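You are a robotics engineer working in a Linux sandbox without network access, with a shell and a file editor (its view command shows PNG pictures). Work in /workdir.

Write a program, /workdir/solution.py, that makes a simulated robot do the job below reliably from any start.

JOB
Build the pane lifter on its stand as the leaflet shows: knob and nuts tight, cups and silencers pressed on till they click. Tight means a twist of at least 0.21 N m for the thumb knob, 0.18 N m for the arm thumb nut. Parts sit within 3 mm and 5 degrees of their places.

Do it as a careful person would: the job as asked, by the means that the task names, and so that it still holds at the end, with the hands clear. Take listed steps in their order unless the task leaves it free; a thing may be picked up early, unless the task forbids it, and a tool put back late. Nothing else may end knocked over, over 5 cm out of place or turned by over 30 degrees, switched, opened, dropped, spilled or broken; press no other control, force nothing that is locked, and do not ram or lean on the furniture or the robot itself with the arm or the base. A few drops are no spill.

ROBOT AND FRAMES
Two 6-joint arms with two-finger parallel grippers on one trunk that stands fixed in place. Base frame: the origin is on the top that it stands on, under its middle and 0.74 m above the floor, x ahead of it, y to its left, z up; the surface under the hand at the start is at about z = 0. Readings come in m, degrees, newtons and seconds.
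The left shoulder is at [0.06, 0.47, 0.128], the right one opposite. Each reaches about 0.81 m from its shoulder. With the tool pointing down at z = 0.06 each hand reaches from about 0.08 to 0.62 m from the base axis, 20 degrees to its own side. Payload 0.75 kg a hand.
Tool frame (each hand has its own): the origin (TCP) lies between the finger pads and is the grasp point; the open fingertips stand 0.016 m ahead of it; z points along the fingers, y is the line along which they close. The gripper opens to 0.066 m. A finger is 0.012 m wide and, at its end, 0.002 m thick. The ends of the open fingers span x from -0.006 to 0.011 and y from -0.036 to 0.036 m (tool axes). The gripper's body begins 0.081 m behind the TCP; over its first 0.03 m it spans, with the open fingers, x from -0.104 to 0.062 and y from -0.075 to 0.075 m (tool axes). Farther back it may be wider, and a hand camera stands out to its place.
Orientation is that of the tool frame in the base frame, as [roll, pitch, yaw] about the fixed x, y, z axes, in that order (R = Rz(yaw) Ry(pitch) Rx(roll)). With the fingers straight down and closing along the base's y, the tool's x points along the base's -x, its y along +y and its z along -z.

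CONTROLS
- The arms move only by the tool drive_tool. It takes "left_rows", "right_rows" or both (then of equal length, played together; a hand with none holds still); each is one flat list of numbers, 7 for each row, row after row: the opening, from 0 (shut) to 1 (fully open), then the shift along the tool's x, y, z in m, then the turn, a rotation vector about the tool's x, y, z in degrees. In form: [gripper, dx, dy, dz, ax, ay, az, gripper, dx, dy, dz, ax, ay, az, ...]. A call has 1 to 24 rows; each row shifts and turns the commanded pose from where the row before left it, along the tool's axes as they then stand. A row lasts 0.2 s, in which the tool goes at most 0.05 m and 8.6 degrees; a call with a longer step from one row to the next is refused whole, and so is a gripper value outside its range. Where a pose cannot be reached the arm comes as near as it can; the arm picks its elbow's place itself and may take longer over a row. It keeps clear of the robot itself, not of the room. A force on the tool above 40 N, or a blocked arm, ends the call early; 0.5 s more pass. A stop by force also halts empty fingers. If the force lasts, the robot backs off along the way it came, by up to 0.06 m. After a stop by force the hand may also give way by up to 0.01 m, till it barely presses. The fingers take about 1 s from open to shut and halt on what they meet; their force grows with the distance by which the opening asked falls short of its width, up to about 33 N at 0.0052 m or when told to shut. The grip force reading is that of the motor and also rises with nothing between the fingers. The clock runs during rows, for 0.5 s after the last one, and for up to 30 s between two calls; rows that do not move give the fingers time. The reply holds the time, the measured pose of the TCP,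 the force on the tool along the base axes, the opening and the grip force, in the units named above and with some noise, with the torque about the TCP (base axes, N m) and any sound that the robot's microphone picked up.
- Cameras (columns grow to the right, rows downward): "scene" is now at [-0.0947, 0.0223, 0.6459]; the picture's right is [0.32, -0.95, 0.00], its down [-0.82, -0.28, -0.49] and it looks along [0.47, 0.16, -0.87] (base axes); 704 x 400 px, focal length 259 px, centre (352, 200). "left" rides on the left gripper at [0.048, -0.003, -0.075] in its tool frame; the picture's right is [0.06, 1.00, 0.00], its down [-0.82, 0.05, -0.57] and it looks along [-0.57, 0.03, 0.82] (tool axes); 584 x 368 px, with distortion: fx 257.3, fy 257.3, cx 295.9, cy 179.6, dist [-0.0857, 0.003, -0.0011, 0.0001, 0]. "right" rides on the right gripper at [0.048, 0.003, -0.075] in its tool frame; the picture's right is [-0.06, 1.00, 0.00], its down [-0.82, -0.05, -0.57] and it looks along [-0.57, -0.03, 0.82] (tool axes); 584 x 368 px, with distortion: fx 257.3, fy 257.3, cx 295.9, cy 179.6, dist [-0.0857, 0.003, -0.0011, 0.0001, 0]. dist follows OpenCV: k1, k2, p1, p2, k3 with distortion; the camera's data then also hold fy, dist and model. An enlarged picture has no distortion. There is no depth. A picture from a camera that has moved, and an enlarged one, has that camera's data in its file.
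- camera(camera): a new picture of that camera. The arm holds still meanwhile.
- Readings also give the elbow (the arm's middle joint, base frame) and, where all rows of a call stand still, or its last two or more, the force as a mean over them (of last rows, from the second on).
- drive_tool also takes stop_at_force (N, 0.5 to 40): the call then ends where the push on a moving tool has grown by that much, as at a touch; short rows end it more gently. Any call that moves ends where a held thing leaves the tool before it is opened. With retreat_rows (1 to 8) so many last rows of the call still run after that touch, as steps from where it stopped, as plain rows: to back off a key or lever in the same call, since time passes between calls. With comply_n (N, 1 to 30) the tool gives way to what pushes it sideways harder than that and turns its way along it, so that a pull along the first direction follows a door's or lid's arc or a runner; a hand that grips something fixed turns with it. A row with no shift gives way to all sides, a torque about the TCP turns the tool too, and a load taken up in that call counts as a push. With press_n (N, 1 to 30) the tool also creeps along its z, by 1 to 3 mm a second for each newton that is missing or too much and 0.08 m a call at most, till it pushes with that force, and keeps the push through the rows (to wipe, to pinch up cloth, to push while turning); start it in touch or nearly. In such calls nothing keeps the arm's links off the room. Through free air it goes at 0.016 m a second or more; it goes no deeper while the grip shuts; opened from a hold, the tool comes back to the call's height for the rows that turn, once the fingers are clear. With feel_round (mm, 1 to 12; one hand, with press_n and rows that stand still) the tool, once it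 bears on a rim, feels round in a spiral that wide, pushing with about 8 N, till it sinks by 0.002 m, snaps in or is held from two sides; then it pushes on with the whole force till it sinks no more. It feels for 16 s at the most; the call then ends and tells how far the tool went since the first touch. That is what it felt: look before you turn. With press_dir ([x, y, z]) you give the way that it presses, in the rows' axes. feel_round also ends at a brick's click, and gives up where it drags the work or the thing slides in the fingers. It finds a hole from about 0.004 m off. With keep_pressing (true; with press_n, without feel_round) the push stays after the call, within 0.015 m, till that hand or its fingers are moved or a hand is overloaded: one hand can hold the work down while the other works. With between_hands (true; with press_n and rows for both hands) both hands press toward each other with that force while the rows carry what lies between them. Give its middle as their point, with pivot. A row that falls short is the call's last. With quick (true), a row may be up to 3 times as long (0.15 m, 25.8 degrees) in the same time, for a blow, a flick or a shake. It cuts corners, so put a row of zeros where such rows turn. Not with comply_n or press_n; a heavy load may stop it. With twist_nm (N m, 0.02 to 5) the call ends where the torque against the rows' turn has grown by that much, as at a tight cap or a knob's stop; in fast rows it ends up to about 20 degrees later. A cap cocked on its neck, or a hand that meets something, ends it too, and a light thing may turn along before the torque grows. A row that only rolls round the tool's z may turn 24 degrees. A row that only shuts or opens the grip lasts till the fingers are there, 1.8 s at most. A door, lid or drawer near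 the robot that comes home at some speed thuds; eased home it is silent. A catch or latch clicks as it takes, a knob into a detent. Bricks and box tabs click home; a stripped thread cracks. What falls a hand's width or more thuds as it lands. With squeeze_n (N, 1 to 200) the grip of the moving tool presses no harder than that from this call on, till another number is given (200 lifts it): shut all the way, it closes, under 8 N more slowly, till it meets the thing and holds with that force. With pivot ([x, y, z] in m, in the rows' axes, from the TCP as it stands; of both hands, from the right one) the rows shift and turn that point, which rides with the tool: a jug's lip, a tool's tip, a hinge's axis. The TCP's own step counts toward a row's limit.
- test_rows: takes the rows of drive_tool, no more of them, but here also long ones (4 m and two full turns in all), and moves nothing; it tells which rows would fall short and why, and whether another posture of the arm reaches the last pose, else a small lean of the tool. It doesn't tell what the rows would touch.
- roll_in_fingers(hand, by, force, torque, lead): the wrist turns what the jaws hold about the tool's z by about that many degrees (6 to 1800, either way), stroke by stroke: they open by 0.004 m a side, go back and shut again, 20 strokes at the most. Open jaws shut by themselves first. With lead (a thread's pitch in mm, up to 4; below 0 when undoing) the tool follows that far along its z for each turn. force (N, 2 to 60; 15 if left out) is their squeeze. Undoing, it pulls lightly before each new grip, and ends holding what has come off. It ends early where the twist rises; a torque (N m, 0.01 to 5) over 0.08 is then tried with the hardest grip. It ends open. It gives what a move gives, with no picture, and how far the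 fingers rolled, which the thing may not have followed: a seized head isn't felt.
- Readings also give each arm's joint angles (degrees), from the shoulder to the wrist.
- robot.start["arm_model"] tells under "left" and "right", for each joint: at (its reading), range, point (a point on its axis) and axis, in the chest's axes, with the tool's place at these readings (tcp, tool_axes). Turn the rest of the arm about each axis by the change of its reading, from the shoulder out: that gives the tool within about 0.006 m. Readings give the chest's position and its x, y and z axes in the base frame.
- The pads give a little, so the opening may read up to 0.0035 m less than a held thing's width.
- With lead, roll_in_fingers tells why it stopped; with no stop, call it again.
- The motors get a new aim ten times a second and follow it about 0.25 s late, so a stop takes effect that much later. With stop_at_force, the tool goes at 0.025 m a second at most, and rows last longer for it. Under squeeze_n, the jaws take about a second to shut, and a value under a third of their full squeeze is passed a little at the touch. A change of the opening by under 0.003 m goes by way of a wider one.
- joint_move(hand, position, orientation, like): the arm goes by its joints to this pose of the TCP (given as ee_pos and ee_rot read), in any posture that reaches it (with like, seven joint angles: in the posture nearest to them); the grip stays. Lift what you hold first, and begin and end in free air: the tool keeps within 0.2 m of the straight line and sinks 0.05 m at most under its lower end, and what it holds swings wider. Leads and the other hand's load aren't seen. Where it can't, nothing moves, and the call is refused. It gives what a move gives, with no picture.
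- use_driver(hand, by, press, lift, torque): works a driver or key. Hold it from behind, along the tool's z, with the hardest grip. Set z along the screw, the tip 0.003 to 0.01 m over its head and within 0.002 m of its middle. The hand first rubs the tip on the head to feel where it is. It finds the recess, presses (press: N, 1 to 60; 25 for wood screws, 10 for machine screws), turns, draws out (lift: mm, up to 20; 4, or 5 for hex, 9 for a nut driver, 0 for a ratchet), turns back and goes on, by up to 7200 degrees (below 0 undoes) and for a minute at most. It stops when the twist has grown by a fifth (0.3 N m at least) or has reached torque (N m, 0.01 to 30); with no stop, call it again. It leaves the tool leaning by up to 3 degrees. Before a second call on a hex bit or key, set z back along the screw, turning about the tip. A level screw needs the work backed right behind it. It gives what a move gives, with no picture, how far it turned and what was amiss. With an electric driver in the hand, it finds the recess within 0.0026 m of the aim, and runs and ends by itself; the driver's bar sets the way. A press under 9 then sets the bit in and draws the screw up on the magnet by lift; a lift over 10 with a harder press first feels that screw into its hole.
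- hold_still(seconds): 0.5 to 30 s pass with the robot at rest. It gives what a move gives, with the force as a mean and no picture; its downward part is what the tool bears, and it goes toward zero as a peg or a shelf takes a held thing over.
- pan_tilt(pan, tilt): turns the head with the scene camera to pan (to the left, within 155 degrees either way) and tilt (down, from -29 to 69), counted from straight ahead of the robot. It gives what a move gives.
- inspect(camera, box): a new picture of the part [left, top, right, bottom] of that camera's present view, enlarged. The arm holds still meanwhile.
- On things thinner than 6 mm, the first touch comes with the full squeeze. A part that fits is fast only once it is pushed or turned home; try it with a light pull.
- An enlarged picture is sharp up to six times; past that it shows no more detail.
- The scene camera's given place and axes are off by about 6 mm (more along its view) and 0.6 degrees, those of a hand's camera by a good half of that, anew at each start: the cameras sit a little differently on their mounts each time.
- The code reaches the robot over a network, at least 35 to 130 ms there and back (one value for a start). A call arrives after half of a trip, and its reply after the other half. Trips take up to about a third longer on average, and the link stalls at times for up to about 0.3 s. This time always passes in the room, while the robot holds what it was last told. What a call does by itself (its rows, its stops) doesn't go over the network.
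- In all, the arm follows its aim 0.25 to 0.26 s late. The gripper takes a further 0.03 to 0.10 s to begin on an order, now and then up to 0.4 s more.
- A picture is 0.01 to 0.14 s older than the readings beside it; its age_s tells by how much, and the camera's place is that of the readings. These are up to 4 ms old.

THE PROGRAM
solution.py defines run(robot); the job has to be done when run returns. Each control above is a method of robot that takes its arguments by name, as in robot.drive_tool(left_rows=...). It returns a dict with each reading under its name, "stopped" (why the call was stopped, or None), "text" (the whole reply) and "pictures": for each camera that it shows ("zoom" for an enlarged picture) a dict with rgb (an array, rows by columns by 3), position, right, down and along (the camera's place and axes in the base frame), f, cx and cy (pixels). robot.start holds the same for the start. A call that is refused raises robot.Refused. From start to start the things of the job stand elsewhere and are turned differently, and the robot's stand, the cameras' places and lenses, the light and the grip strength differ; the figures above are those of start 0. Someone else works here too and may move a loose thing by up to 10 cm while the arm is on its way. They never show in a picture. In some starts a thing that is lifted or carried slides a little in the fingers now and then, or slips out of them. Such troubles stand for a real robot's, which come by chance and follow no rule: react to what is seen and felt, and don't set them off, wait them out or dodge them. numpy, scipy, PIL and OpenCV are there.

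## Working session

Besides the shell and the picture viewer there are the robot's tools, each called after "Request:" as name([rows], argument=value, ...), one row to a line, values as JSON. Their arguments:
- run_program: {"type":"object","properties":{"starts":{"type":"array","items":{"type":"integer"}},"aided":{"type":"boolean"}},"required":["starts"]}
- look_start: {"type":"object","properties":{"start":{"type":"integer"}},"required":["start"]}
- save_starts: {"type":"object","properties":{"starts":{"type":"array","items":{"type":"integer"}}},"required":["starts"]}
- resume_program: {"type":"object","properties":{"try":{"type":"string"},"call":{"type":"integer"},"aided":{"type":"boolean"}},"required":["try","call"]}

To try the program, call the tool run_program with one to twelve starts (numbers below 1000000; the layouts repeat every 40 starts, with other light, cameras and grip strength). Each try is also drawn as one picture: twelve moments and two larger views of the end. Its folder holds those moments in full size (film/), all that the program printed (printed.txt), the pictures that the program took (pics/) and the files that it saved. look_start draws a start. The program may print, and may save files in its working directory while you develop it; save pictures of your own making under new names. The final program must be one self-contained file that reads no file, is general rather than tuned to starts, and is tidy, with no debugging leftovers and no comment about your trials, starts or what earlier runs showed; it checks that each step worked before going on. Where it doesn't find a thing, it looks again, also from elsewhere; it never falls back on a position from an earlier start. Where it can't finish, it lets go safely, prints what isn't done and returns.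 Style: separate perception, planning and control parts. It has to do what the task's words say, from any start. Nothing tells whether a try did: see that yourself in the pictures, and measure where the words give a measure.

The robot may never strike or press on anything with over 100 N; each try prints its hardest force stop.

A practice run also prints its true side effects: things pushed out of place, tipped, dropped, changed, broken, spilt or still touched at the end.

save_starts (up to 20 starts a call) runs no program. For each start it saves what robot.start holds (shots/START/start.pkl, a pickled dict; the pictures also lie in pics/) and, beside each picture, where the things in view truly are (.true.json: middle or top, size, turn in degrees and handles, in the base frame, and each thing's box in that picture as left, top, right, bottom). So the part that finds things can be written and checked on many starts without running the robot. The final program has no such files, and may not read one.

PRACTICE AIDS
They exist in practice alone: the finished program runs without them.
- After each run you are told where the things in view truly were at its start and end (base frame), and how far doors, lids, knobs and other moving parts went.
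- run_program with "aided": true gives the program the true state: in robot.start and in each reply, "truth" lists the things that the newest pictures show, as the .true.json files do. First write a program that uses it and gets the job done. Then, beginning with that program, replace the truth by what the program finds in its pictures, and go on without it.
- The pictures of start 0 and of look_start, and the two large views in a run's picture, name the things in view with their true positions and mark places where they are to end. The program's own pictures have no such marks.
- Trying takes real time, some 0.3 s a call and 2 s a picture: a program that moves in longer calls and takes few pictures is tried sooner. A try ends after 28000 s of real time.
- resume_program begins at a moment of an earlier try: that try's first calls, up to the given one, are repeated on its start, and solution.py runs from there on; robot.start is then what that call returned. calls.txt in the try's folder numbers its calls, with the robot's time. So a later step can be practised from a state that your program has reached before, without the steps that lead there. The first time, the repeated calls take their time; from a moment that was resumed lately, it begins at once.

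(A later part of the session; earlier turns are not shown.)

View /tmp/a.png

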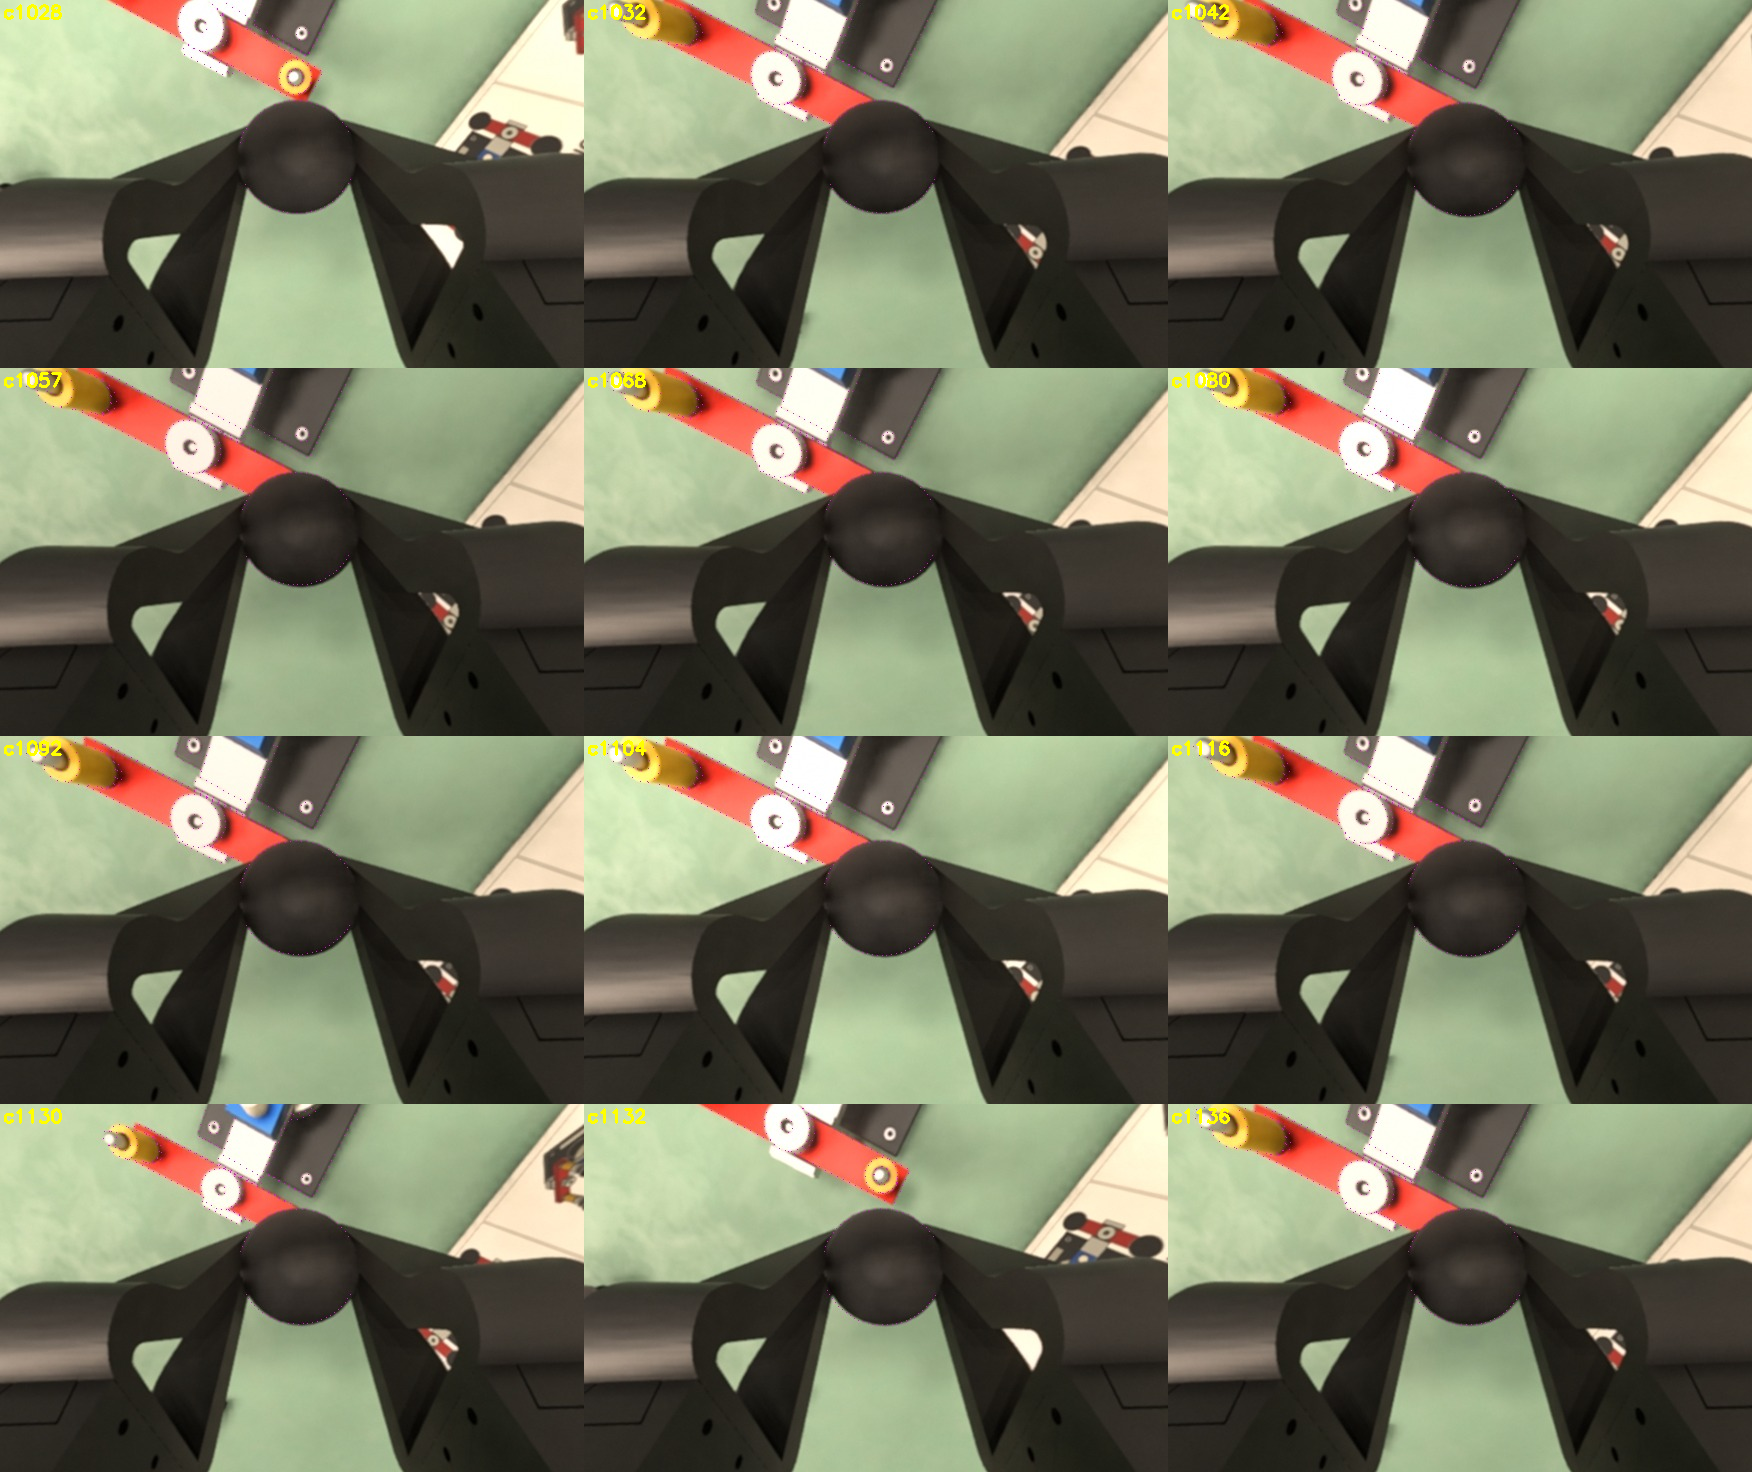

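```bash
cd /workdir/dev; ./lg 047_start211 276 400 170 | head -70; echo; ./lg 047_start211 740 766 170
```

```text
c276  look l F0.96 bea^0.70 arm^0.70 eje^0.99 sta0.84 arm0.66 kno^0.91 
c276 DONE left cross arm aside 0.5 h -0.7 ang 0.2
c276 PICK cross arm upright left [391.5 198.3   5.7] lean 15  cpu 25
c279  look l F1.00 arm0.87 sta1.00 arm^1.00 
c283  look l F1.00 arm0.91 
c284  reach 0.3/0.1
c287 MOUNT right cross arm left [259.8 -70.3  62.2]
c289  look l arm*0.88 bea^0.93 sta0.93 eje^0.95 kno^0.94 sle1.00 sle1.00 held [ 2.1 -0.  13.3] -15.3 rx0.2 w23.2
c292  reach 0.4/0.5
c293  look l arm*0.90 sta0.89 bea^0.65 eje^0.79 kno^0.89 sle1.00 sle0.88 held [ 2.1 -0.  13.3] -15.4 rx0.2 w23.2
c297  reach 0.7/-2.0 0.4/-1.0 0.1/-2.0 0.9/-1.1
c301  lower 26.5 -> 7.0: 1.4/-0.1 1.1/2.0 0.4/4.0 0.2/3.8 aside 0.2 h 24.3 ang 0.3 v [0.2 0.1] F [0.4, 0.6, 10.0]
c302  rub 1.8 d [ 0.4  1.1 -0. ] F [0.3, -0.1, 9.5]
c303  rub 3.0 d [-0.3 -0.4 -0.1] F [0.2, 0.4, 9.8]
c307  reach 0.5/-1.4 1.3/0.3 1.1/-1.6
c308  look l arm*0.90 sta0.89 bea^0.75 eje^0.85 kno^0.91 sle0.98 sle0.95 held [ 2.  -0.  13.4] -15.5 rx0.2 w23.2
c311  reach 0.8/-2.3 0.8/1.6 0.2/1.2
c315  lower 26.5 -> 7.0: 1.0/-0.4 0.8/1.8 0.2/3.7 0.4/3.6 aside 0.5 h 24.1 ang 0.3 v [0.2 0.4] F [-0.7, -1.6, 10.1]
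c316  rub 1.8 d [0.4 0.4 0. ] F [-3.2, 12.5, 4.6]
c317  rub 3.0 d [0.5 0.5 0.3] F [-3.5, 14.7, 5.8]
c320  reach 0.8/-1.4 0.6/-0.0
c321  look l arm*0.89 sta0.90 bea^0.74 eje^0.83 kno^0.91 sle1.00 sle0.95 held [ 2.1 -0.  13.3] -15.7 rx0.2 w23.2
c325  reach 0.8/-2.1 0.5/-0.8 0.4/-2.1 0.6/-2.0
c329  lower 26.5 -> 7.0: 0.5/0.9 0.9/1.8 0.9/3.8 0.9/3.8 aside 1.4 h 24.3 ang 0.5 v [0.9 1.1] F [-0.7, 0.7, 9.0]
c330  rub 1.8 d [0.2 0.1 0.1] F [-1.6, 1.9, 10.0]
c331  rub 3.0 d [ 0.4 -0.9  0.3] F [0.1, -3.5, 11.0]
c333  reach 0.2/0.4
c334  look l arm*0.94 sta0.88 bea^0.55 eje^0.77 kno^0.94 sle1.00 sle0.78 held [ 1.8 -0.  13.3] -16.2 rx0.2 w23.2
c336  reach 0.6/-0.8 0.3/-0.3
c340  lower 26.5 -> 7.0: 0.6/-0.7 0.5/1.3 0.5/3.3 0.7/3.3 aside 0.6 h 23.8 ang 0.4 v [-0.4  0.1] F [-4.9, 18.9, 1.6]
c341  rub 1.8 d [0.6 1.2 0.1] F [2.6, -13.1, 11.7]
c342  rub 3.0 d [ 0.9 -0.7  0.3] F [2.2, -11.2, 12.0]
c344  reach 0.5/-1.2
c345  look l arm*0.94 sta0.87 bea^0.56 eje^0.76 kno^0.93 sle1.00 sle0.90 held [ 1.9 -0.  13.3] -16.6 rx0.2 w23.2
c349  reach 0.5/-0.1 0.5/0.3 0.6/0.5 0.5/0.7
c353  lower 26.5 -> 7.0: 0.4/0.1 0.3/1.8 0.3/3.7 0.4/3.6 aside 1.5 h 24.2 ang 0.5 v [-0.4  1.3] F [-2.1, 9.9, 7.2]
c354  rub 1.8 d [0.7 0.9 0.4] F [-0.3, 1.8, 9.9]
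c355  rub 3.0 d [ 0.1 -1.1  0.3] F [-2.9, 14.3, 4.7]
c357  reach 0.5/0.9
c358  look l arm*0.91 sta0.90 bea^0.50 eje^0.85 kno^0.94 sle1.00 sle0.95 held [ 1.9 -0.  13.3] -16.8 rx0.3 w23.2
c362  reach 0.5/-0.1 0.8/-1.1 0.6/1.9 0.6/-0.8
c366  lower 26.5 -> 7.0: 0.5/-0.8 0.6/1.5 0.3/3.1 0.2/3.1 aside 1.8 h 23.6 ang 0.3 v [-1.5  0.1] F [-3.6, 13.7, 3.7]
c367  rub 1.8 d [ 0.   0.1 -0. ] F [-2.9, 2.9, 8.7]
c368  rub 3.0 d [ 0.2  0.1 -0.1] F [-6.9, 21.2, 3.2]
c371  reach 0.9/-0.4 0.2/-0.1
c372  look l arm*0.91 sta0.90 bea^0.57 eje^0.76 kno^0.91 sle0.98 sle0.97 held [ 1.9 -0.  13.3] -17.0 rx0.3 w23.3
c376  reach 0.8/0.4 0.8/-1.0 1.0/-0.4 0.5/-2.6
c380  lower 26.5 -> 7.0: 0.1/-0.7 0.1/1.3 0.2/3.3 0.3/3.3 aside 1.1 h 23.9 ang 0.4 v [ 0.9 -0.9] F [-3.0, 9.2, 6.7]
c381  rub 1.8 d [0.4 1.  0.2] F [-1.2, 2.0, 9.3]
c382  rub 3.0 d [ 0.4 -0.2  0.2] F [0.2, 0.1, 9.3]
c386  reach 0.9/-1.2 1.2/-1.5 1.0/0.9
c387  look l arm*0.90 sta0.90 eje^0.77 kno^0.91 sle1.00 sle0.90 held [ 1.9 -0.  13.3] -17.2 rx0.3 w23.3
c391  reach 0.7/-0.3 0.7/-0.2 0.6/-0.0 0.7/-0.1
c395  lower 26.5 -> 7.0: 0.7/-0.6 0.6/1.4 0.5/3.4 0.5/3.3 aside 2.0 h 23.9 ang 0.5 v [0.7 1.8] F [1.4, -11.9, 13.6]
c396  rub 1.8 d [ 0.2 -0.5  0.1] F [0.2, -6.6, 14.2]
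c397  rub 3.0 d [0.8 0.6 0.4] F [1.1, -12.6, 14.3]
c399 ## Setback: the right cross arm keeps catching

c740  reach 0.0/0.1
c741  look l arm*0.88 sta0.84 bea^0.89 eje^0.97 kno^0.89 sle1.00 sle0.78 held [ 3.8  0.  15.1] -16.8 rx0.1 w23.5
c744  reach 1.1/-1.0 0.4/-0.9 0.3/-1.2
c753  lower 26.5 -> 7.0: 0.5/-0.9 0.4/0.7 0.4/2.6 1.1/2.3 1.3/-5.4 1.9/-6.2 1.5/-1.1 1.4/0.8 1.3/1.4 aside 2.8 h 8.4 ang 0.5 v [-2.6 -0.7] F [2.8, -21.6, 0.8]
c753  entered cross arm aside 2.8 h 8.4 ang 0.5 v [-2.6 -0.7] st 0.953
c754  reach 2.6/0.6
c755  look l arm*0.89 sta0.83 bea^0.93 eje^1.00 sle1.00 sle0.74 held [ 3.8  0.  15.1] -16.8 rx0.1 w23.5
c756  reach 2.6/0.7
c761  lower 6.5 -> -2.0: 2.4/0.4 2.3/-0.7 2.4/-0.9 2.3/1.1 2.4/1.5 aside 2.5 h -0.5 ang 0.3 v [-2.3 -0.7] F [2.3, -20.0, 1.0]
c761  entered cross arm aside 2.5 h -0.5 ang 0.3 v [-2.3 -0.7] st 0.946
c762  look l arm*0.89 sta0.77 bea^0.79 eje^1.00 sle0.98 held [ 2.8  0.  15.1] -16.1 rx0.1 w23.5
c766  look l F0.98 arm^0.76 bea^0.74 sta0.92 eje^0.96 kno^0.94 sle1.00 
c766 DONE right cross arm aside 0.7 h -0.6 ang 0.8
c766 PICK thumb nut upright left [371.5  57.   11.4] lean 0  cpu 43
```

```bash
cd /workdir/dev; for k in 200 201 203 205 207 209 214 215 216 218; do echo == $k; grep -E "##|forget|MEND|PUT|refind" ../runs/047_start$k/log.txt | cut -d' ' -f2- | sed -E 's/ +/ /g' | cut -c1-110; done
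```

```text
== 200
c10 forget cross arm loose [254.6 280.2 12. ]
c145 PUT upright [120. -40.] lean 0
c298 refind held [ 3.7 -0.2 13.4] -0.9 rx0.7 w23.5 -> held [ 3.7 0. 13.8] -1.4 rx-0.0 w23.5
c314 ## Setback: the left arm was stopped: stopped in row 6 (left hand): the held thing left the tool; the com
c315 forget cross arm held [270.6 282.4 132.9]
c329 ## Setback: the left arm was stopped: stopped in row 1 (left hand): the held thing left the tool; the com
c330 forget cross arm held [271.8 282.9 54.8]
c403 PUT upright [120. -40.] lean 0
c511 PUT upright [120. -40.] lean 0
c830 PUT upright [140. -40.] lean 0
c890 PUT upright [140. -40.] lean 0
c1090 ## Setback: the near right cup keeps catching
c1147 ## Setback: the near right cup has not gone on straight
c1150 PUT upright [ 140. -200.] lean 20
c1197 ## The pane lifter is built.
== 201
c52 PUT upright [ 140. -200.] lean 0
c301 ## Setback: the left arm was stopped: stopped in row 1 (left hand): the held thing left the tool; the com
c302 forget cross arm held [224.9 217.2 53.6]
c904 ## The pane lifter is built.
== 203
c48 PUT upright [240. 220.] lean 0
c77 PUT upright [ 140. -200.] lean 0
c105 PUT upright [ 300. -320.] lean 15
c226 PUT upright [100. 80.] lean 0
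c422 PUT upright [120. -40.] lean 0
c535 PUT upright [120. -60.] lean 15
c754 PUT upright [120. -40.] lean 0
c1018 ## The pane lifter is built.
== 205
c47 PUT upright [360. 340.] lean 0
c76 PUT upright [ 340. -400.] lean 0
c137 refind held [ 3.7 -0. 11.3] -0.6 rx0.1 w31.8 -> held [ 3.8 -0. 11.4] -0.4 rx-0.3 w31.8
c307 refind held [ 2.1 -0.1 13.6] -0.5 rx0.3 w23.5 -> held [ 2.7 -0. 13.3] -1.1 rx-0.0 w23.5
c761 PUT upright [120. -40.] lean 0
c878 ## The pane lifter is built.
== 207
c47 PUT upright [ 140. -200.] lean 0
c656 PUT upright [120. -40.] lean 0
c1004 ## The pane lifter is built.
== 209
c49 PUT upright [140. 200.] lean 0
c79 refind held [ 3.7 0. 11.6] 0.4 rx0.0 w32.0 -> held [ 5.9 -0. 12.1] 14.2 rx-0.2 w32.0
c365 PUT upright [120. -40.] lean 0
c473 PUT upright [120. -40.] lean 0
c580 PUT upright [120. -40.] lean 0
c882 refind held [ 4. -0.1 -4.1] -0.1 rx0.2 w34.4 -> held [ 4.1 -0.7 -5.1] 6.0 rx2.5 w34.4
c932 ## Setback: the right arm cannot rise
c933 ## Setback while backing off: the right arm cannot rise
c933 ## Setback: the right arm has no clear route
c934 ## Setback while backing off: the right arm cannot rise
c934 ## Setback: the right arm has no clear route
c935 ## Setback while backing off: the right arm cannot rise
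c935 PUT upright [ 220. -240.] lean 30
c935 ## Setback: the right arm has no clear route
c936 ## Setback while backing off: the right arm cannot rise
c936 PUT upright [ 140. -200.] lean 30
c936 ## Setback: the right arm has no clear route
c937 ## Setback while backing off: the right arm cannot rise
c937 PUT upright [ 320. -360.] lean 30
c937 ## Setback: the right arm has no clear route
c938 ## Setback while backing off: the right arm cannot rise
c938 PUT upright [ 80. -180.] lean 30
c938 ## Setback: the right arm has no clear route
c939 ## Setback while backing off: the right arm cannot rise
c939 PUT upright [ 280. -280.] lean 30
c939 ## Setback: the right arm has no clear route
c940 ## Setback while backing off: the right arm cannot rise
c940 PUT upright [ 360. -400.] lean 30
c940 ## Setback: the right arm has no clear route
c941 ## Setback while backing off: the right arm cannot rise
c941 PUT upright [ 200. -180.] lean 30
c941 ## Setback: the right arm has no clear route
c942 ## Setback while backing off: the right arm cannot rise
c942 PUT upright [ 280. -220.] lean 30
c942 ## Setback: the right arm has no clear route
c943 ## Setback while backing off: the right arm cannot rise
c943 PUT upright [ 340. -300.] lean 30
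c943 ## Setback: the right arm has no clear route
c944 ## Setback while backing off: the right arm cannot rise
c944 PUT upright [ 120. -140.] lean 30
c944 ## Setback: the right arm has no clear route
c945 ## Setback while backing off: the right arm cannot rise
c945 PUT upright [ 420. -400.] lean 30
c945 ## Setback: the right arm has no clear route
c946 ## Setback while backing off: the right arm cannot rise
c946 PUT upright [ 340. -240.] lean 30
c946 ## Setback: the right arm has no clear route
c947 ## Setback while backing off: the right arm cannot rise
c947 PUT upright [ 260. -160.] lean 30
c947 ## Setback: the right arm has no clear route
c948 ## Setback while backing off: the right arm cannot rise
c948 PUT upright [ 180. -120.] lean 30
c948 ## Setback: the right arm has no clear route
c949 ## Setback while backing off: the right arm cannot rise
c949 PUT upright [ 320. -180.] lean 30
c949 ## Setback: the right arm has no clear route
c950 ## Setback while backing off: the right arm cannot rise
c950 PUT upright [120. -80.] lean 30
c950 ## Setback: the right arm has no clear route
c951 ## Setback while backing off: the right arm cannot rise
c951 PUT upright [ 240. -100.] lean 30
c951 ## Setback: the right arm has no clear route
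c952 ## Setback while backing off: the right arm cannot rise
c952 PUT upright [ 300. -120.] lean 30
c952 ## Setback: the right arm has no clear route
c953 ## Setback while backing off: the right arm cannot rise
c953 PUT upright [ 480. -400.] lean 30
c1007 ## The pane lifter is built.
== 214
c153 PUT upright [320. 360.] lean 15
c339 PUT upright [120. 60.] lean 0
c341 refind held [ 0.9 0. 11.7] -0.4 rx0.0 w24.2 -> held [ 1.2 -0. 9.6] 3.6 rx-0.3 w24.2
c443 PUT upright [120. 60.] lean 0
c894 ## The pane lifter is built.
== 215
c82 refind held [ 2.3 -0. 11. ] 0.8 rx0.9 w31.6 -> held [ 2.5 -0. 10.7] 1.1 rx0.9 w31.6
c146 PUT upright [240. 60.] lean 0
c355 PUT upright [240. 60.] lean 0
c555 PUT upright [220. -20.] lean 0
c931 ## The pane lifter is built.
== 216
c53 PUT upright [ 220. -240.] lean 0
c186 PUT upright [120. -40.] lean 15
c443 PUT upright [120. -40.] lean 0
c893 ## The pane lifter is built.
== 218
c86 PUT upright [220. 240.] lean 0
c114 PUT upright [140. 40.] lean 0
c150 refind held [ 3. 0. 12.1] 0.1 rx0.0 w31.8 -> held [ 1.6 -0.1 12.1] -0.2 rx0.4 w31.8
c203 PUT upright [140. 40.] lean 15
c228 forget ejector loose [140.1 40.2 10.9]
c228 ## Setback: the ejector is not as it was seen
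c307 PUT upright [ 300. -320.] lean 15
c505 PUT upright [120. 40.] lean 0
c799 ## Setback: the right arm was stopped: stopped (right hand): the held thing left the tool; the commanded 
c803 MEND right thumb nut aside 1.0 h 0.2 ang 0.4
c831 ## Setback: the fingers have missed the right thumb nut
c835 MEND right thumb nut aside 0.3 h 0.1 ang 0.3
c997 refind held [ 2.4 -0.1 13.3] 1.0 rx0.8 w17.2 -> held [ 2.4 -0.2 11. ] -15.1 rx1.1 w17.2
c998 ## Setback: the near left sleeve has not gone on straight
c1238 ## The pane lifter is built.
```

```bash
cd /workdir; cat parts/e_plan.py
```

```text
# ======================================================================================
# Planning
# ======================================================================================

@dataclass(eq=False)
class Place:
    """Where a part belongs. Heights are counted up from its seat."""

    name: str
    kind: Kind
    base: "Place"                    # what bears the pegs or the port that it goes on
    local: np.ndarray
    entries: tuple = ()              # the heights at which it meets them
    thread: float = 0.0              # the height at which its thread begins
    twist: float = 0.0               # N m that make it tight
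    clicks: bool = False
    body: Body = None                # the part that has been put there
    is_done: bool = False

    def seat(self):
        return self.base.pose() @ self.local

    def pose(self):
        return self.body.pose() if self.body else self.seat()

    def misfit(self, body):
        """How far a body lies beside the seat and above it, and by what angle it is turned from it."""
        pose = inverse(self.seat()) @ body.pose()
        angle = max(tilt(pose), 0 if self.kind.is_round else abs(wrap(heading(pose), math.pi)))
        return np.hypot(*pose[:2, 3]), pose[2, 3], angle

    def is_filled(self):
        aside, height, angle = self.misfit(self.body)
        return aside < 2.5 * MM and abs(height) < 2.2 * MM and angle < 4.5 * DEGREE


def leaflet_order():
    """The stand, and the places in the order of the leaflet's steps."""
    def place(name, kind, base, x, z, *entries, **traits):
        local = flat(x * MM, 0, z * MM, 0 if kind.is_round else math.pi / 2)
        return Place(name, kind, base, local, tuple(entry * MM for entry in entries), **traits)

    sides = {"left": 1, "right": -1}
    stand = Place("stand", STAND, None, np.eye(4))
    beam = place("main beam", BEAM, stand, 0, 50, 45.5, 17)
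    ejector = place("ejector", EJECTOR, stand, 0, 62, 33.5, 5)
    knob = place("thumb knob", KNOB, stand, 0, 84, 11.5, thread=8 * MM, twist=0.21)
    arms = [place(f"{side} cross arm", CROSS_ARM, beam, way * STUD, 12, 24, 4) for side, way in sides.items()]
    nuts = [place(f"{side} thumb nut", NUT, beam, way * STUD, 24, 11.4, thread=5.5 * MM, twist=0.18)
            for side, way in sides.items()]
    silencers = [place(f"{side} silencer", SILENCER, ejector, way * PORT, 12.8, 9.2, clicks=True)
                 for side, way in sides.items()]
    posts = [(f"{end} {side}", arm, x) for side, arm in zip(sides, arms) for end, x in (("far", -POST), ("near", POST))]
    sleeves = [place(f"{name} sleeve", SLEEVE, arm, x, 15.7, 34.3) for name, arm, x in posts]
    cups = [place(f"{name} cup", CUP, arm, x, 40, 10, clicks=True) for name, arm, x in posts]
    return stand, [beam, ejector, knob, *arms, *nuts, *silencers, *sleeves, *cups]


def in_fingers(grip, pose):
    """A part's pose in the tool frame once the fingers have centred and squared it."""
    pose = pose @ grip.pose
    axes = about_y(math.atan2(pose[0, 2], pose[2, 2])) @ about_z(math.pi * (pose[1, 1] < 0))
    return frame(pose[:3, 3] * (1, 0, 1), axes) @ inverse(grip.pose)


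def gripping(kind, grip, pose, yaw, lean):
    """The tool's pose at a part, with the fingertips clear of what the part lies on."""
    axes = downward(yaw, lean)
    tool = frame(apply(pose, grip.point) - axes @ (grip.pad, 0, FINGERTIP - grip.bite), axes)
    tips = apply(tool, [(-4 * MM, 0, FINGERTIP), (11 * MM, 0, FINGERTIP)])
    return shifted(tool, UP * max(apply(pose, kind.shape.corners)[:, 2].min() + 2.5 * MM - tips[:, 2].min(), 0))


def cheapest(candidates, price):
    """Of candidates (least cost, choice), the (cost, choice) that is cheapest with its further price added."""
    best = (math.inf, None)
    for least, choice in sorted(candidates, key=lambda candidate: candidate[0]):
        if least >= best[0] - 0.03:
            break
        cost = least + price(choice)
        if cost < best[0]:
            best = (cost, choice)
    return best


class Space:
    """Points on everything that stands in the way."""

    FAR, LINK_RADIUS = 30 * MM, 40 * MM
    SHY = 26 * MM                    # the robot keeps the gripper's body so far from itself

    def __init__(self, world, without=None, planned=()):
        things = [(body.kind, body.pose()) for body in world.bodies if body is not without and body.state != "held"]
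        things += [(place.kind, place.seat()) for place in planned if place.body is None]
        self.points = np.vstack([apply(pose, kind.skin) for kind, pose in things])
        self.high = self.points[self.points[:, 2] > 70 * MM]
        self.apart = self.points         # without what the part that is to be lifted already leans on
        if without:
            self.apart = self.points[without.kind.shape.gaps(apply(inverse(without.pose()), self.points)) > 7 * MM]
        self.robot = np.vstack([apply(body.pose(), body.kind.skin) for body in world.things(state="robot")])

    def around(self, shape, pose):
        return shape.distance(apply(inverse(pose), self.points), self.FAR)

    def clearance(self, arm, joints, tool, opening, load=None):
        """The room around the hand and the forearm, and around a load given as (kind, pose in the tool frame)."""
        shoulder, _, elbow, wrist = arm.linkage.chain(joints)[1][:4]
        room = min(self.around(finger_shape(opening), tool), self.around(GRIPPER_BODY, tool),
                   apply(tool, GRIPPER_BODY.corners)[:, 2].min())
        room = min(room, GRIPPER_BODY.distance(apply(inverse(tool), self.robot), self.FAR + self.SHY) - self.SHY,
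                   np.hypot(*(wrist - shoulder)[:2]) - 0.135)
        along = np.clip((self.high - wrist) @ (elbow - wrist) / arm.linkage.fore ** 2, 0, 0.8)
        gaps = np.linalg.norm(self.high - wrist - along[:, None] * (elbow - wrist), axis=1)
        room = min(room, gaps.min() - self.LINK_RADIUS)
        if load:
            shape, pose = load[0].shape, tool @ load[1]
            upper_arm = apply(inverse(pose), np.linspace(shoulder, elbow, 12))
            room = min(room, shape.distance(apply(inverse(pose), self.apart), self.FAR),
                       shape.distance(upper_arm, 0.1) - self.LINK_RADIUS)
        return room


@dataclass
class Grasp:
    arm: Arm
    body: Body
    local: np.ndarray                # the tool's pose in the body's frame
    way: np.ndarray                  # the direction from which the hand comes


@dataclass
class Delivery:
    """Where a held part goes: into its place, spun about its axis, or else onto the table."""

    pose: np.ndarray
    place: Place = None
    spin: np.ndarray = None
    rest: str = "upright"
    spills: bool = False             # whether it has yet to fall into that rest
    offset: tuple = (0.0, 0.0)       # by so much it is aimed beside the place

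    def goal(self, height):
        return shifted(self.place.seat() @ self.spin if self.place else self.pose, (*self.offset, height))


class Planner:
    """Chooses arms, grasps, places on the table and routes. Costs are in units of about one handover."""

    LEANS = np.radians([0, 15, -15, 30, -30, 45, -45])
    TURNS = np.radians(np.arange(0, 360, 15))
    HOVER = 45 * MM                  # the hand looks from so far above its goal
    SKIM = 7 * MM                    # a part is drawn out from under another so high above the table
    STROKE = 158 * DEGREE            # screwing turns the last joint from minus this to this
    RANKS = {"upright": 0, "lying": 4, "edge": 4.5, "inverted": 8}      # the cost of standing a part up from each rest

    def __init__(self, world, places):
        self.world, self.places = world, places
        self.takers = {}             # place: what mounting its part costs at best, and with which arm
        self.failures = {}           # body: the tool axes with which grasping it has failed
        self.bad_spots = []          # where setting down the held part has failed

    def joints(self, arm, tool, reserve=0.0):
        """The joint angles for a pose, or None unless they keep clear of the arm's limits."""
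        joints = arm.joints_for(tool)
        if not arm.linkage.allows(joints, (3 + 3 * reserve) * DEGREE) or joints[4] < (12 + 8 * reserve) * DEGREE:
            return None
        return joints if joints[2] - arm.linkage.crank > (21 + 3 * reserve) * DEGREE else None

    def eased(self, arm, tool, most=12, reserve=0.0):
        """The pose, leaned about the fingertips by as few degrees as bring it within reach; else None."""
        tip = apply(tool, UP * FINGERTIP)
        axis = unit(np.cross(tip - arm.linkage.shoulder, UP))
        way = 1 if arm.linkage.stretch(tool) > 0.95 else -1 if tool[2, 2] > -0.9 else 0
        for lean in way * np.arange(0, most + 0.1, 0.5) if way else (0,):
            pose = turned(tool, turn(axis * lean * DEGREE), tip)
            if arm.linkage.stretch(pose) < 1.01 and self.joints(arm, pose, reserve) is not None:
                return pose
        return None

    def near(self, arm, tool):
        """The pose, eased where it has to be."""
        pose = self.eased(arm, tool)
        return tool if pose is None else pose

    def carrying(self, arm, pose):
        """The tool's pose that puts the held part at a pose."""
        tool = self.near(arm, pose @ inverse(arm.held.local))
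        return shifted(tool, (pose - tool @ arm.held.local)[:3, 3])

    def strain(self, arm, tool, care=1.0):
        """What a pose costs by its lean and, as far as care is needed, by the arm's stretch and the camera's slant."""
        lean = math.acos(max(min(-tool[2, 2], 1), -1)) / DEGREE
        slant = math.acos(max(min(-tool[2, :3] @ arm.mount[:3, 2], 1), -1)) / DEGREE
        stretch = arm.linkage.stretch(tool)
        if lean > 56 or stretch > 1.03:
            return math.inf
        imprecision = 0.4 * (max(slant - 40, 0) / 25) ** 2 + (max(stretch - 0.93, 0) / 0.075) ** 2
        return 0.3 * (lean / 30) ** 2 + care * imprecision

    def crowding(self, arm, space, tools, opening, load, reserve):
        """What it costs to pass through poses by how tight they are. The load counts from the second on."""
        room = math.inf
        for index, tool in enumerate(tools):
            if tool is None:
                return math.inf
            room = min(room, space.clearance(arm, arm.joints_for(tool), tool, opening, load if index else None))
            if room < (1 + reserve) * MM:
                return math.inf
        return 1.2 * max(1 - room / (12 * MM), 0) ** 2

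    def column(self, arm, tool, rises, reserve, way=UP, give=0):
        """Poses above one another. The lowest may be eased by `give` degrees, the higher ones by more."""
        return (self.eased(arm, shifted(tool, way * rise), give + rise / (6 * MM), reserve) for rise in rises)

    # Taking a part ---------------------------------------------------------------------

    def grasps(self, body, slide):
        """All poses of the tool in which the fingers close level across the body, so far from its middle."""
        kind, pose = body.kind, body.pose() @ flat(slide, 0)
        if kind.is_round and abs(pose[2, 2]) > math.cos(25 * DEGREE):
            yaws = [yaw for yaw in self.TURNS if abs(about_z(yaw)[:, 1] @ pose[:3, 2]) < 0.1]
        else:
            along = pose[:3, 2 if kind.is_round or body.rest == "edge" else 0]
            yaws = math.atan2(along[1], along[0]) + np.array([0, math.pi])
        return [gripping(kind, body.grip, pose, yaw, lean) for yaw in yaws for lean in self.LEANS]

    def take(self, body, onward, planned=(), reserve=1):
        """The cheapest (cost, Grasp) for a body, given what it costs to go on with it: onward(arm, body, held)."""
        space, candidates = Space(self.world, body, planned), []
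        slides = [0] if reserve == 1 or body.kind.is_round else [0, -25 * MM, 25 * MM]
        for slide, tool in ((slide, tool) for slide in slides for tool in self.grasps(body, slide)):
            local = inverse(body.pose()) @ tool
            held = in_fingers(body.grip, inverse(local))
            repeats = sum(np.trace(axes.T @ tool[:3, :3]) > 2.75 for axes in self.failures.get(body, []))
            for arm in self.world.arms.values():
                cost = self.strain(arm, tool) + 0.7 * (repeats + (slide != 0))
                if cost < math.inf:
                    candidates.append((cost + onward(arm, body, held), Grasp(arm, body, local, UP)))
                    if tool[2, 2] > -0.9:
                        slanted = unit(UP / 4 - tool[:3, 2])
                        candidates.append((candidates[-1][0] + 0.5, Grasp(arm, body, local, slanted)))

        return cheapest(candidates, lambda grasp: self.tightness(grasp, space, reserve)[0])

    def tightness(self, grasp, space, reserve):
        """What a grasp costs by how little room there is on the way down and up, and the sidestep that it needs."""
        arm, body, held = grasp.arm, grasp.body, inverse(grasp.local)
        if GRIPPER_BODY.distance(apply(held, body.kind.skin), Space.FAR) < 6 * MM:
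            return math.inf, None
        tool, rises = body.pose() @ grasp.local, (0, 0.012, 0.028, self.HOVER, 0.07)
        is_on_pegs = apply(body.pose(), body.kind.shape.corners)[:, 2].min() > 40 * MM

        def price(offset, heights, way, load=None if is_on_pegs else (body.kind, held)):
            tools = self.column(arm, shifted(tool, offset), heights, reserve, way, 1 - reserve)
            return self.crowding(arm, space, tools, body.grip.opening, load, reserve)

        def sidestep_price(step):
            across = price(UP * self.SKIM, np.linspace(0, np.linalg.norm(step), 5), unit(step))
            return across if across == math.inf else max(across, price(UP * self.SKIM + step, rises, UP))

        straight = price(0, rises, grasp.way)
        if straight < math.inf or reserve == 1:
            return straight, None
        steps = [length * about_z(yaw)[:, 0] for length in (30 * MM, 60 * MM) for yaw in self.TURNS[::3]]
        down = price(0, rises, grasp.way, load=None)
        return cheapest([(down + 15 * np.linalg.norm(step), step) for step in steps], sidestep_price)

    def way_out(self, grasp):
        """The offsets by which to lift a part, clear of what hangs over it and of the arms' bases; None if none do."""
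        cost, sidestep = self.tightness(grasp, Space(self.world, grasp.body), reserve=0)
        if cost == math.inf:
            return None
        if sidestep is not None:
            return [UP * self.SKIM, UP * self.SKIM + sidestep, UP * self.HOVER + sidestep]
        skin = apply(grasp.body.pose(), grasp.body.kind.skin)
        outward = np.vstack([skin - base.pose()[:3, 3] for base in self.world.things(ARM_BASE)]) * (1, 1, 0)
        nearest = min(outward, key=np.linalg.norm)
        return [self.HOVER * (grasp.way + 0.35 * unit(nearest) * (np.linalg.norm(nearest) < 0.122))]

    def fetch(self, place, bodies, aside=False):
        """The best Grasp of one of the bodies for a place, or to set one aside; None if there is none."""
        known = {}

        def onward(arm, body, held):
            key = (arm, body.rest, *np.round(12 * held[:3, 2]))
            if key not in known:
                known[key] = self.deliver(arm, place, body.grip, held, aside, reserve=1)[0]
            return known[key]

        def preference(cost, grasp):
            spans = [np.linalg.norm(grasp.body.middle() - arm.linkage.shoulder) for arm in self.world.arms.values()]
            return cost - 0.2 * max(spans) + 2 * max(1.25 - grasp.body.score, 0)

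        for reserve in (1, 0.3):
            options = [option for option in (self.take(body, onward, reserve=reserve) for body in bodies) if option[1]]
            if options:
                return min(options, key=lambda option: preference(*option))[1]
        return None

    def is_in_the_way(self, body):
        """Whether the parts mounted before it would leave the hand too little room to take a body."""
        last = max(index for index, place in enumerate(self.places) if place.kind is body.kind)
        gaps = [cKDTree(apply(place.seat(), place.kind.skin)).query(apply(body.pose(), body.kind.skin))[0].min()
                for place in self.places[:last] if place.body is None]
        if not 8 * MM < min(gaps, default=1) < 0.13:
            return min(gaps, default=1) <= 8 * MM
        later = self.take(body, lambda *_: 0, self.places[:last])[0]
        return later > 0.7 and later >= self.take(body, lambda *_: 0)[0] + 0.3

    def neighbours(self, bodies):
        """The other loose parts that lie close to these, the closest first."""
        skins = cKDTree(np.vstack([apply(body.pose(), body.kind.skin) for body in bodies]))
        gaps = {other: skins.query(apply(other.pose(), other.kind.skin))[0].min()
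                for other in self.world.things(state="loose") if other not in bodies}
        return sorted((other for other in gaps if gaps[other] < 70 * MM), key=gaps.get)

    # Bringing it somewhere -------------------------------------------------------------

    def deliver(self, arm, place, grip, held, aside=False, reserve=0):
        """The cheapest (cost, Delivery) for a part that the arm holds so."""
        if aside:
            return self.setting_down(arm, place.kind, grip, held, None, reserve)
        direct = self.mounting(arm, place, held, reserve)
        if direct[0] < 1:
            return direct
        further, taker = self.taker(place)
        cost, delivery = self.setting_down(arm, place.kind, grip, held, taker, reserve)
        return (cost + further, delivery) if cost + further + 0.3 * (1 - reserve) < direct[0] else direct

    def mounting(self, arm, place, held, reserve):
        space, seat, candidates = Space(self.world), place.seat(), []
        if -held[2, 2] < math.cos((10 if place.twist else 38 if place.clicks else 56) * DEGREE):
            return math.inf, None
        out = seat[:3, 3] - arm.linkage.shoulder
        for angle in self.TURNS if place.kind.is_round else (0, math.pi):
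            spin = flat(0, 0, 0, angle)
            tool = seat @ spin @ inverse(held)
            cost = self.strain(arm, shifted(tool, UP * place.entries[0]), care=2)
            if place.twist:          # the first stroke should be a whole one
                roll = wrap(math.atan2(out[1], out[0]) + math.pi - heading(tool))
                cost += max(abs(roll + self.STROKE) - 10 * DEGREE, 0) / (60 * DEGREE)
            else:                    # the camera should see what bears the part
                cost += 0.08 * (1 - tool[:2, 0] @ unit(place.base.pose()[:2, 3] - seat[:2, 3]))
            candidates.append((cost, Delivery(seat @ spin, place, spin)))

        def price(delivery):
            rises = (0, place.entries[0] / 2, place.entries[0], place.entries[0] + 0.03)
            tools = list(self.column(arm, delivery.pose @ inverse(held), rises, reserve, give=5 - reserve))
            if any(tool is None for tool in tools):
                return math.inf
            bent = np.linalg.norm(difference(delivery.pose @ inverse(held), tools[2])[3:]) / DEGREE
            if bent > (6 if place.twist else 1.6) - reserve:
                return math.inf
            return 0.1 * bent + self.crowding(arm, space, tools, place.kind.grip().opening, None, reserve) / 3

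        return cheapest(candidates, price)

    def peeking(self, arm, delivery, height):
        """The tool's pose above a place, drawn back till the camera sees past a round part to what it goes on."""
        tool, body, space = self.carrying(arm, delivery.goal(height)), arm.held, Space(self.world)
        back = -15 * MM * unit(tool[:3, 0] * (1, 1, 0))
        for _ in range(4 * body.kind.is_round):
            to_part = inverse(tool @ body.local)
            eye, peg = (to_part @ tool @ arm.mount)[:3, 3], (to_part @ delivery.goal(delivery.place.entries[0]))[:3, 3]
            further = self.eased(arm, shifted(tool, back))
            if not body.kind.shape.hides(eye, peg[None], 6 * MM)[0] or further is None:
                break
            if space.clearance(arm, arm.joints_for(further), further, body.grip.opening) < 12 * MM:
                break
            tool = further
        return tool

    def screwing(self, arm, place, yaw, height=0.0):
        """The tool's pose at a part that is on its thread, or so high above it."""
        pose = shifted(place.seat(), UP * (place.thread / 3 + height))
        return self.near(arm, gripping(place.kind, place.kind.grip(), pose, yaw, 0))

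    def taker(self, place):
        """What it costs at best to mount a part, and the arm that can do so."""
        if place not in self.takers:
            grip = place.kind.grip()
            tools = [gripping(place.kind, grip, np.eye(4), 0, lean) for lean in self.LEANS[:5]]
            holds = [in_fingers(grip, inverse(tool)) for tool in tools]
            self.takers[place] = min(((min(self.mounting(arm, place, held, 1)[0] for held in holds), arm)
                                      for arm in self.world.arms.values()), key=lambda option: option[0])
        return self.takers[place]

    def free_spots(self, arm, kind, taker, space):
        """Spots on the table with their costs and distances from the arm's shoulder, the cheapest first."""
        spots = np.mgrid[0.08:0.52:0.02, -0.4:0.41:0.02].reshape(2, -1).T
        room = cKDTree(space.points[:, :2]).query(spots)[0] - kind.span / 2
        own, other = (np.linalg.norm(spots - one.linkage.shoulder[:2], axis=1) for one in (arm, taker or arm))
        costs = np.maximum(1 - room / 0.06, 0) ** 2 + 0.3 * own + 10 * np.maximum(other - 0.52, 0)
        costs += 10 * np.maximum(0.28 - np.minimum(own, other), 0)
        costs += 0.7 * sum(np.linalg.norm(spots - spot, axis=1) < 0.05 for spot in self.bad_spots)
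        return [(spots[index], costs[index], own[index]) for index in np.argsort(costs)
                if room[index] > 0.02 and other[index] < 0.66]

    def setting_down(self, arm, kind, grip, held, taker, reserve):
        """The cheapest way onto the table, as upright as can be: for an arm that takes it again, or else aside."""
        space = Space(self.world, planned=() if taker else self.places)
        spots, candidates = self.free_spots(arm, kind, taker, space), []
        ways = [(*way, False) for way in kind.rests.items()] + ([(*grip.spill, True)] if grip.spill else [])
        ways += [(rest, pose @ flat(0, 0, 0, math.pi), spills) for rest, pose, spills in ways[1:]]
        for rest, resting, spills in ways:
            tool = resting @ inverse(held)
            if tool[2, 2] > -math.cos(56 * DEGREE) or (abs(tool[2, 1]) > 0.2 and not spills):
                continue
            reach = 0.57 + arm.linkage.hand * np.hypot(*tool[:2, 2])
            for spot, cost, _ in [entry for entry in spots if entry[2] < reach][:30]:
                for yaw in self.TURNS[::2]:
                    pose = flat(*spot, 0, yaw) @ resting
                    strain = self.strain(arm, pose @ inverse(held), care=0.2)
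                    candidates.append((1 + self.RANKS[rest] + cost + strain, Delivery(pose, rest=rest, spills=spills)))

        def price(delivery):
            tools = self.column(arm, delivery.pose @ inverse(held), (0, 0, 0.02, self.HOVER), reserve)
            cost = self.crowding(arm, space, tools, grip.opening, (kind, held), reserve)
            if cost < math.inf and not reserve and delivery.rest in {"lying", "edge"} - set(kind.grips):
                cost += min(1.5, self.righting(taker or arm, kind, delivery.pose, space),
                            self.righting(arm, kind, delivery.pose, space) + 0.7)
            return cost

        return cheapest(candidates, price)

    def righting(self, arm, kind, pose, space):
        """What it costs to take a part that lies so from the side of its top, as the hand must to stand it up."""
        yaw, grip = math.atan2(pose[1, 2], pose[0, 2]), kind.grip()
        tools = [gripping(kind, grip, pose, yaw + spin, lean * DEGREE) for spin, lean in ((0, -45), (math.pi, 45))]
        columns = [self.column(arm, tool, (0, 0.07), 1.5) for tool in tools]
        return min(self.crowding(arm, space, column, grip.opening, None, 1) for column in columns)

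    # Moving through free air -----------------------------------------------------------

    def at_radius(self, arm, tool, least, most):
        """The pose shifted toward or away from the arm's shoulder till it lies within these distances of it."""
        out = (tool[:3, 3] - arm.linkage.shoulder) * (1, 1, 0)
        return shifted(tool, unit(out) * np.clip(np.linalg.norm(out), least, most) - out)

    def within_reach(self, arm, tool):
        """The joint angles for a pose, or for the nearest that the arm reaches on the way to an easy one."""
        nearer = self.at_radius(arm, tool, 0.36, 0.36)
        upright = frame(nearer[:3, 3], turn(np.cross(tool[:3, 2], -UP)) @ tool[:3, :3])
        for easy in (nearer, upright):
            step = difference(tool, easy)
            for share in np.linspace(0, 1, int(np.linalg.norm(step * (1, 1, 1, 0.2, 0.2, 0.2)) / 0.005) + 1):
                pose = self.eased(arm, tool @ nudge(step * share))
                if pose is not None:
                    return arm.joints_for(pose)
        return None

    def line(self, arm, start, end):
        """Joint angles along the straight line between two poses."""
        step = difference(start, end)
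        count = math.ceil(max(np.linalg.norm(step[:3]) / 0.02, np.linalg.norm(step[3:]) / (7 * DEGREE), 1e-6))
        return [self.within_reach(arm, start @ nudge(step * (index + 1) / count)) for index in range(count)]

    def raised(self, arm, tool, height):
        """The pose lifted to a height, and rolled back by what the last joint would overrun on the way."""
        top = shifted(tool, UP * max(height - tool[2, 3], 0))
        low, high = (self.within_reach(arm, pose) for pose in (tool, top))
        if low is None or high is None:
            return top
        roll, limit = low[5] + wrap(high[5] - low[5]), max(abs(low[5]), 168 * DEGREE)
        return top @ flat(0, 0, 0, np.clip(roll, -limit, limit) - roll)

    def route(self, arm, goal):
        """The legs of the lowest clear route to a pose: up, across and down. None if there is none."""
        space, start = Space(self.world), arm.tool()
        load = arm.held and (arm.held.kind, arm.held.local)
        lowest = max(start[2, 3], goal[2, 3]) if np.linalg.norm(start[:3, 3] - goal[:3, 3]) < 0.15 else 0.08
        heights = [lowest] + [height for height in (0.12, 0.16, 0.19, 0.22, 0.26, 0.31) if height > lowest]
        best, opening = (3 * MM, None), round(arm.width, 3)
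        at_start = space.clearance(arm, arm.readings, start, opening, load)
        for height in heights:
            for radii in ((0, 1), (0.3, 0.46), (0.34, 0.36)):
                tops = [self.raised(arm, pose, height) for pose in (start, goal)]
                across = self.crossing(arm, tops, radii, height)
                if across is None:
                    continue
                room = math.inf
                for index, joints in list(enumerate(across))[::-1]:
                    here = space.clearance(arm, joints, arm.tool(joints), opening, load)
                    if index > 2 or here < at_start - 3 * MM:        # a tight spot may be left
                        room = min(room, here)
                    if room <= best[0]:
                        break
                legs = [self.line(arm, start, tops[0]), across, self.line(arm, tops[1], goal)]
                if room > best[0] and all(joints is not None for leg in legs for joints in leg):
                    best = (room, [leg for leg in legs if len(leg) > 1 or leg is legs[2]])
                if best[0] > 18 * MM:
                    return best[1]
        return best[1]

    def crossing(self, arm, ends, radii, height):
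        """Joint angles from one pose to the other, by the joints, no lower than a height and between two radii."""
        stations = [ends[0], *(self.at_radius(arm, end, *radii) for end in ends), ends[1]]
        stations = [self.within_reach(arm, station) for station in stations]
        if any(station is None for station in stations):
            return None
        path = stations[:1]
        for start, end in zip(stations, stations[1:]):
            change = difference(arm.tool(start), arm.tool(end))
            count = math.ceil(max(np.linalg.norm(change[:3]) / 0.033, np.abs(end - start).max() / (7 * DEGREE)))
            for share in (np.arange(count) + 1) / max(count, 1):
                tool = arm.tool(start + share * (end - start))
                path.append(self.within_reach(arm, shifted(tool, UP * max(height - tool[2, 3], 0))))
        return None if any(joints is None for joints in path) else path

    def parking(self, arm):
        return frame(arm.linkage.shoulder * (1, 1, 0) + (0.26, 0, 0.3), downward(0))

    def viewpoint(self, arm, point, roll, distance=0.23):
        """A pose with a clear view of a point, the hand rolled by an angle from its usual stance, or None."""
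        out = point - arm.linkage.shoulder
        space = Space(self.world)
        for lean in np.radians([0, 20] if np.hypot(*out[:2]) < 0.45 else [20, 0]):
            axes = downward(math.atan2(out[1], out[0]), lean) @ about_z(roll)
            ahead = arm.mount[:3, 3] + (-distance / 3, 0, distance)
            joints = self.within_reach(arm, frame(point - axes @ ahead, axes))
            if joints is not None and space.clearance(arm, joints, arm.tool(joints), FULL_OPENING) > 25 * MM:
                return arm.tool(joints)
        return None
```

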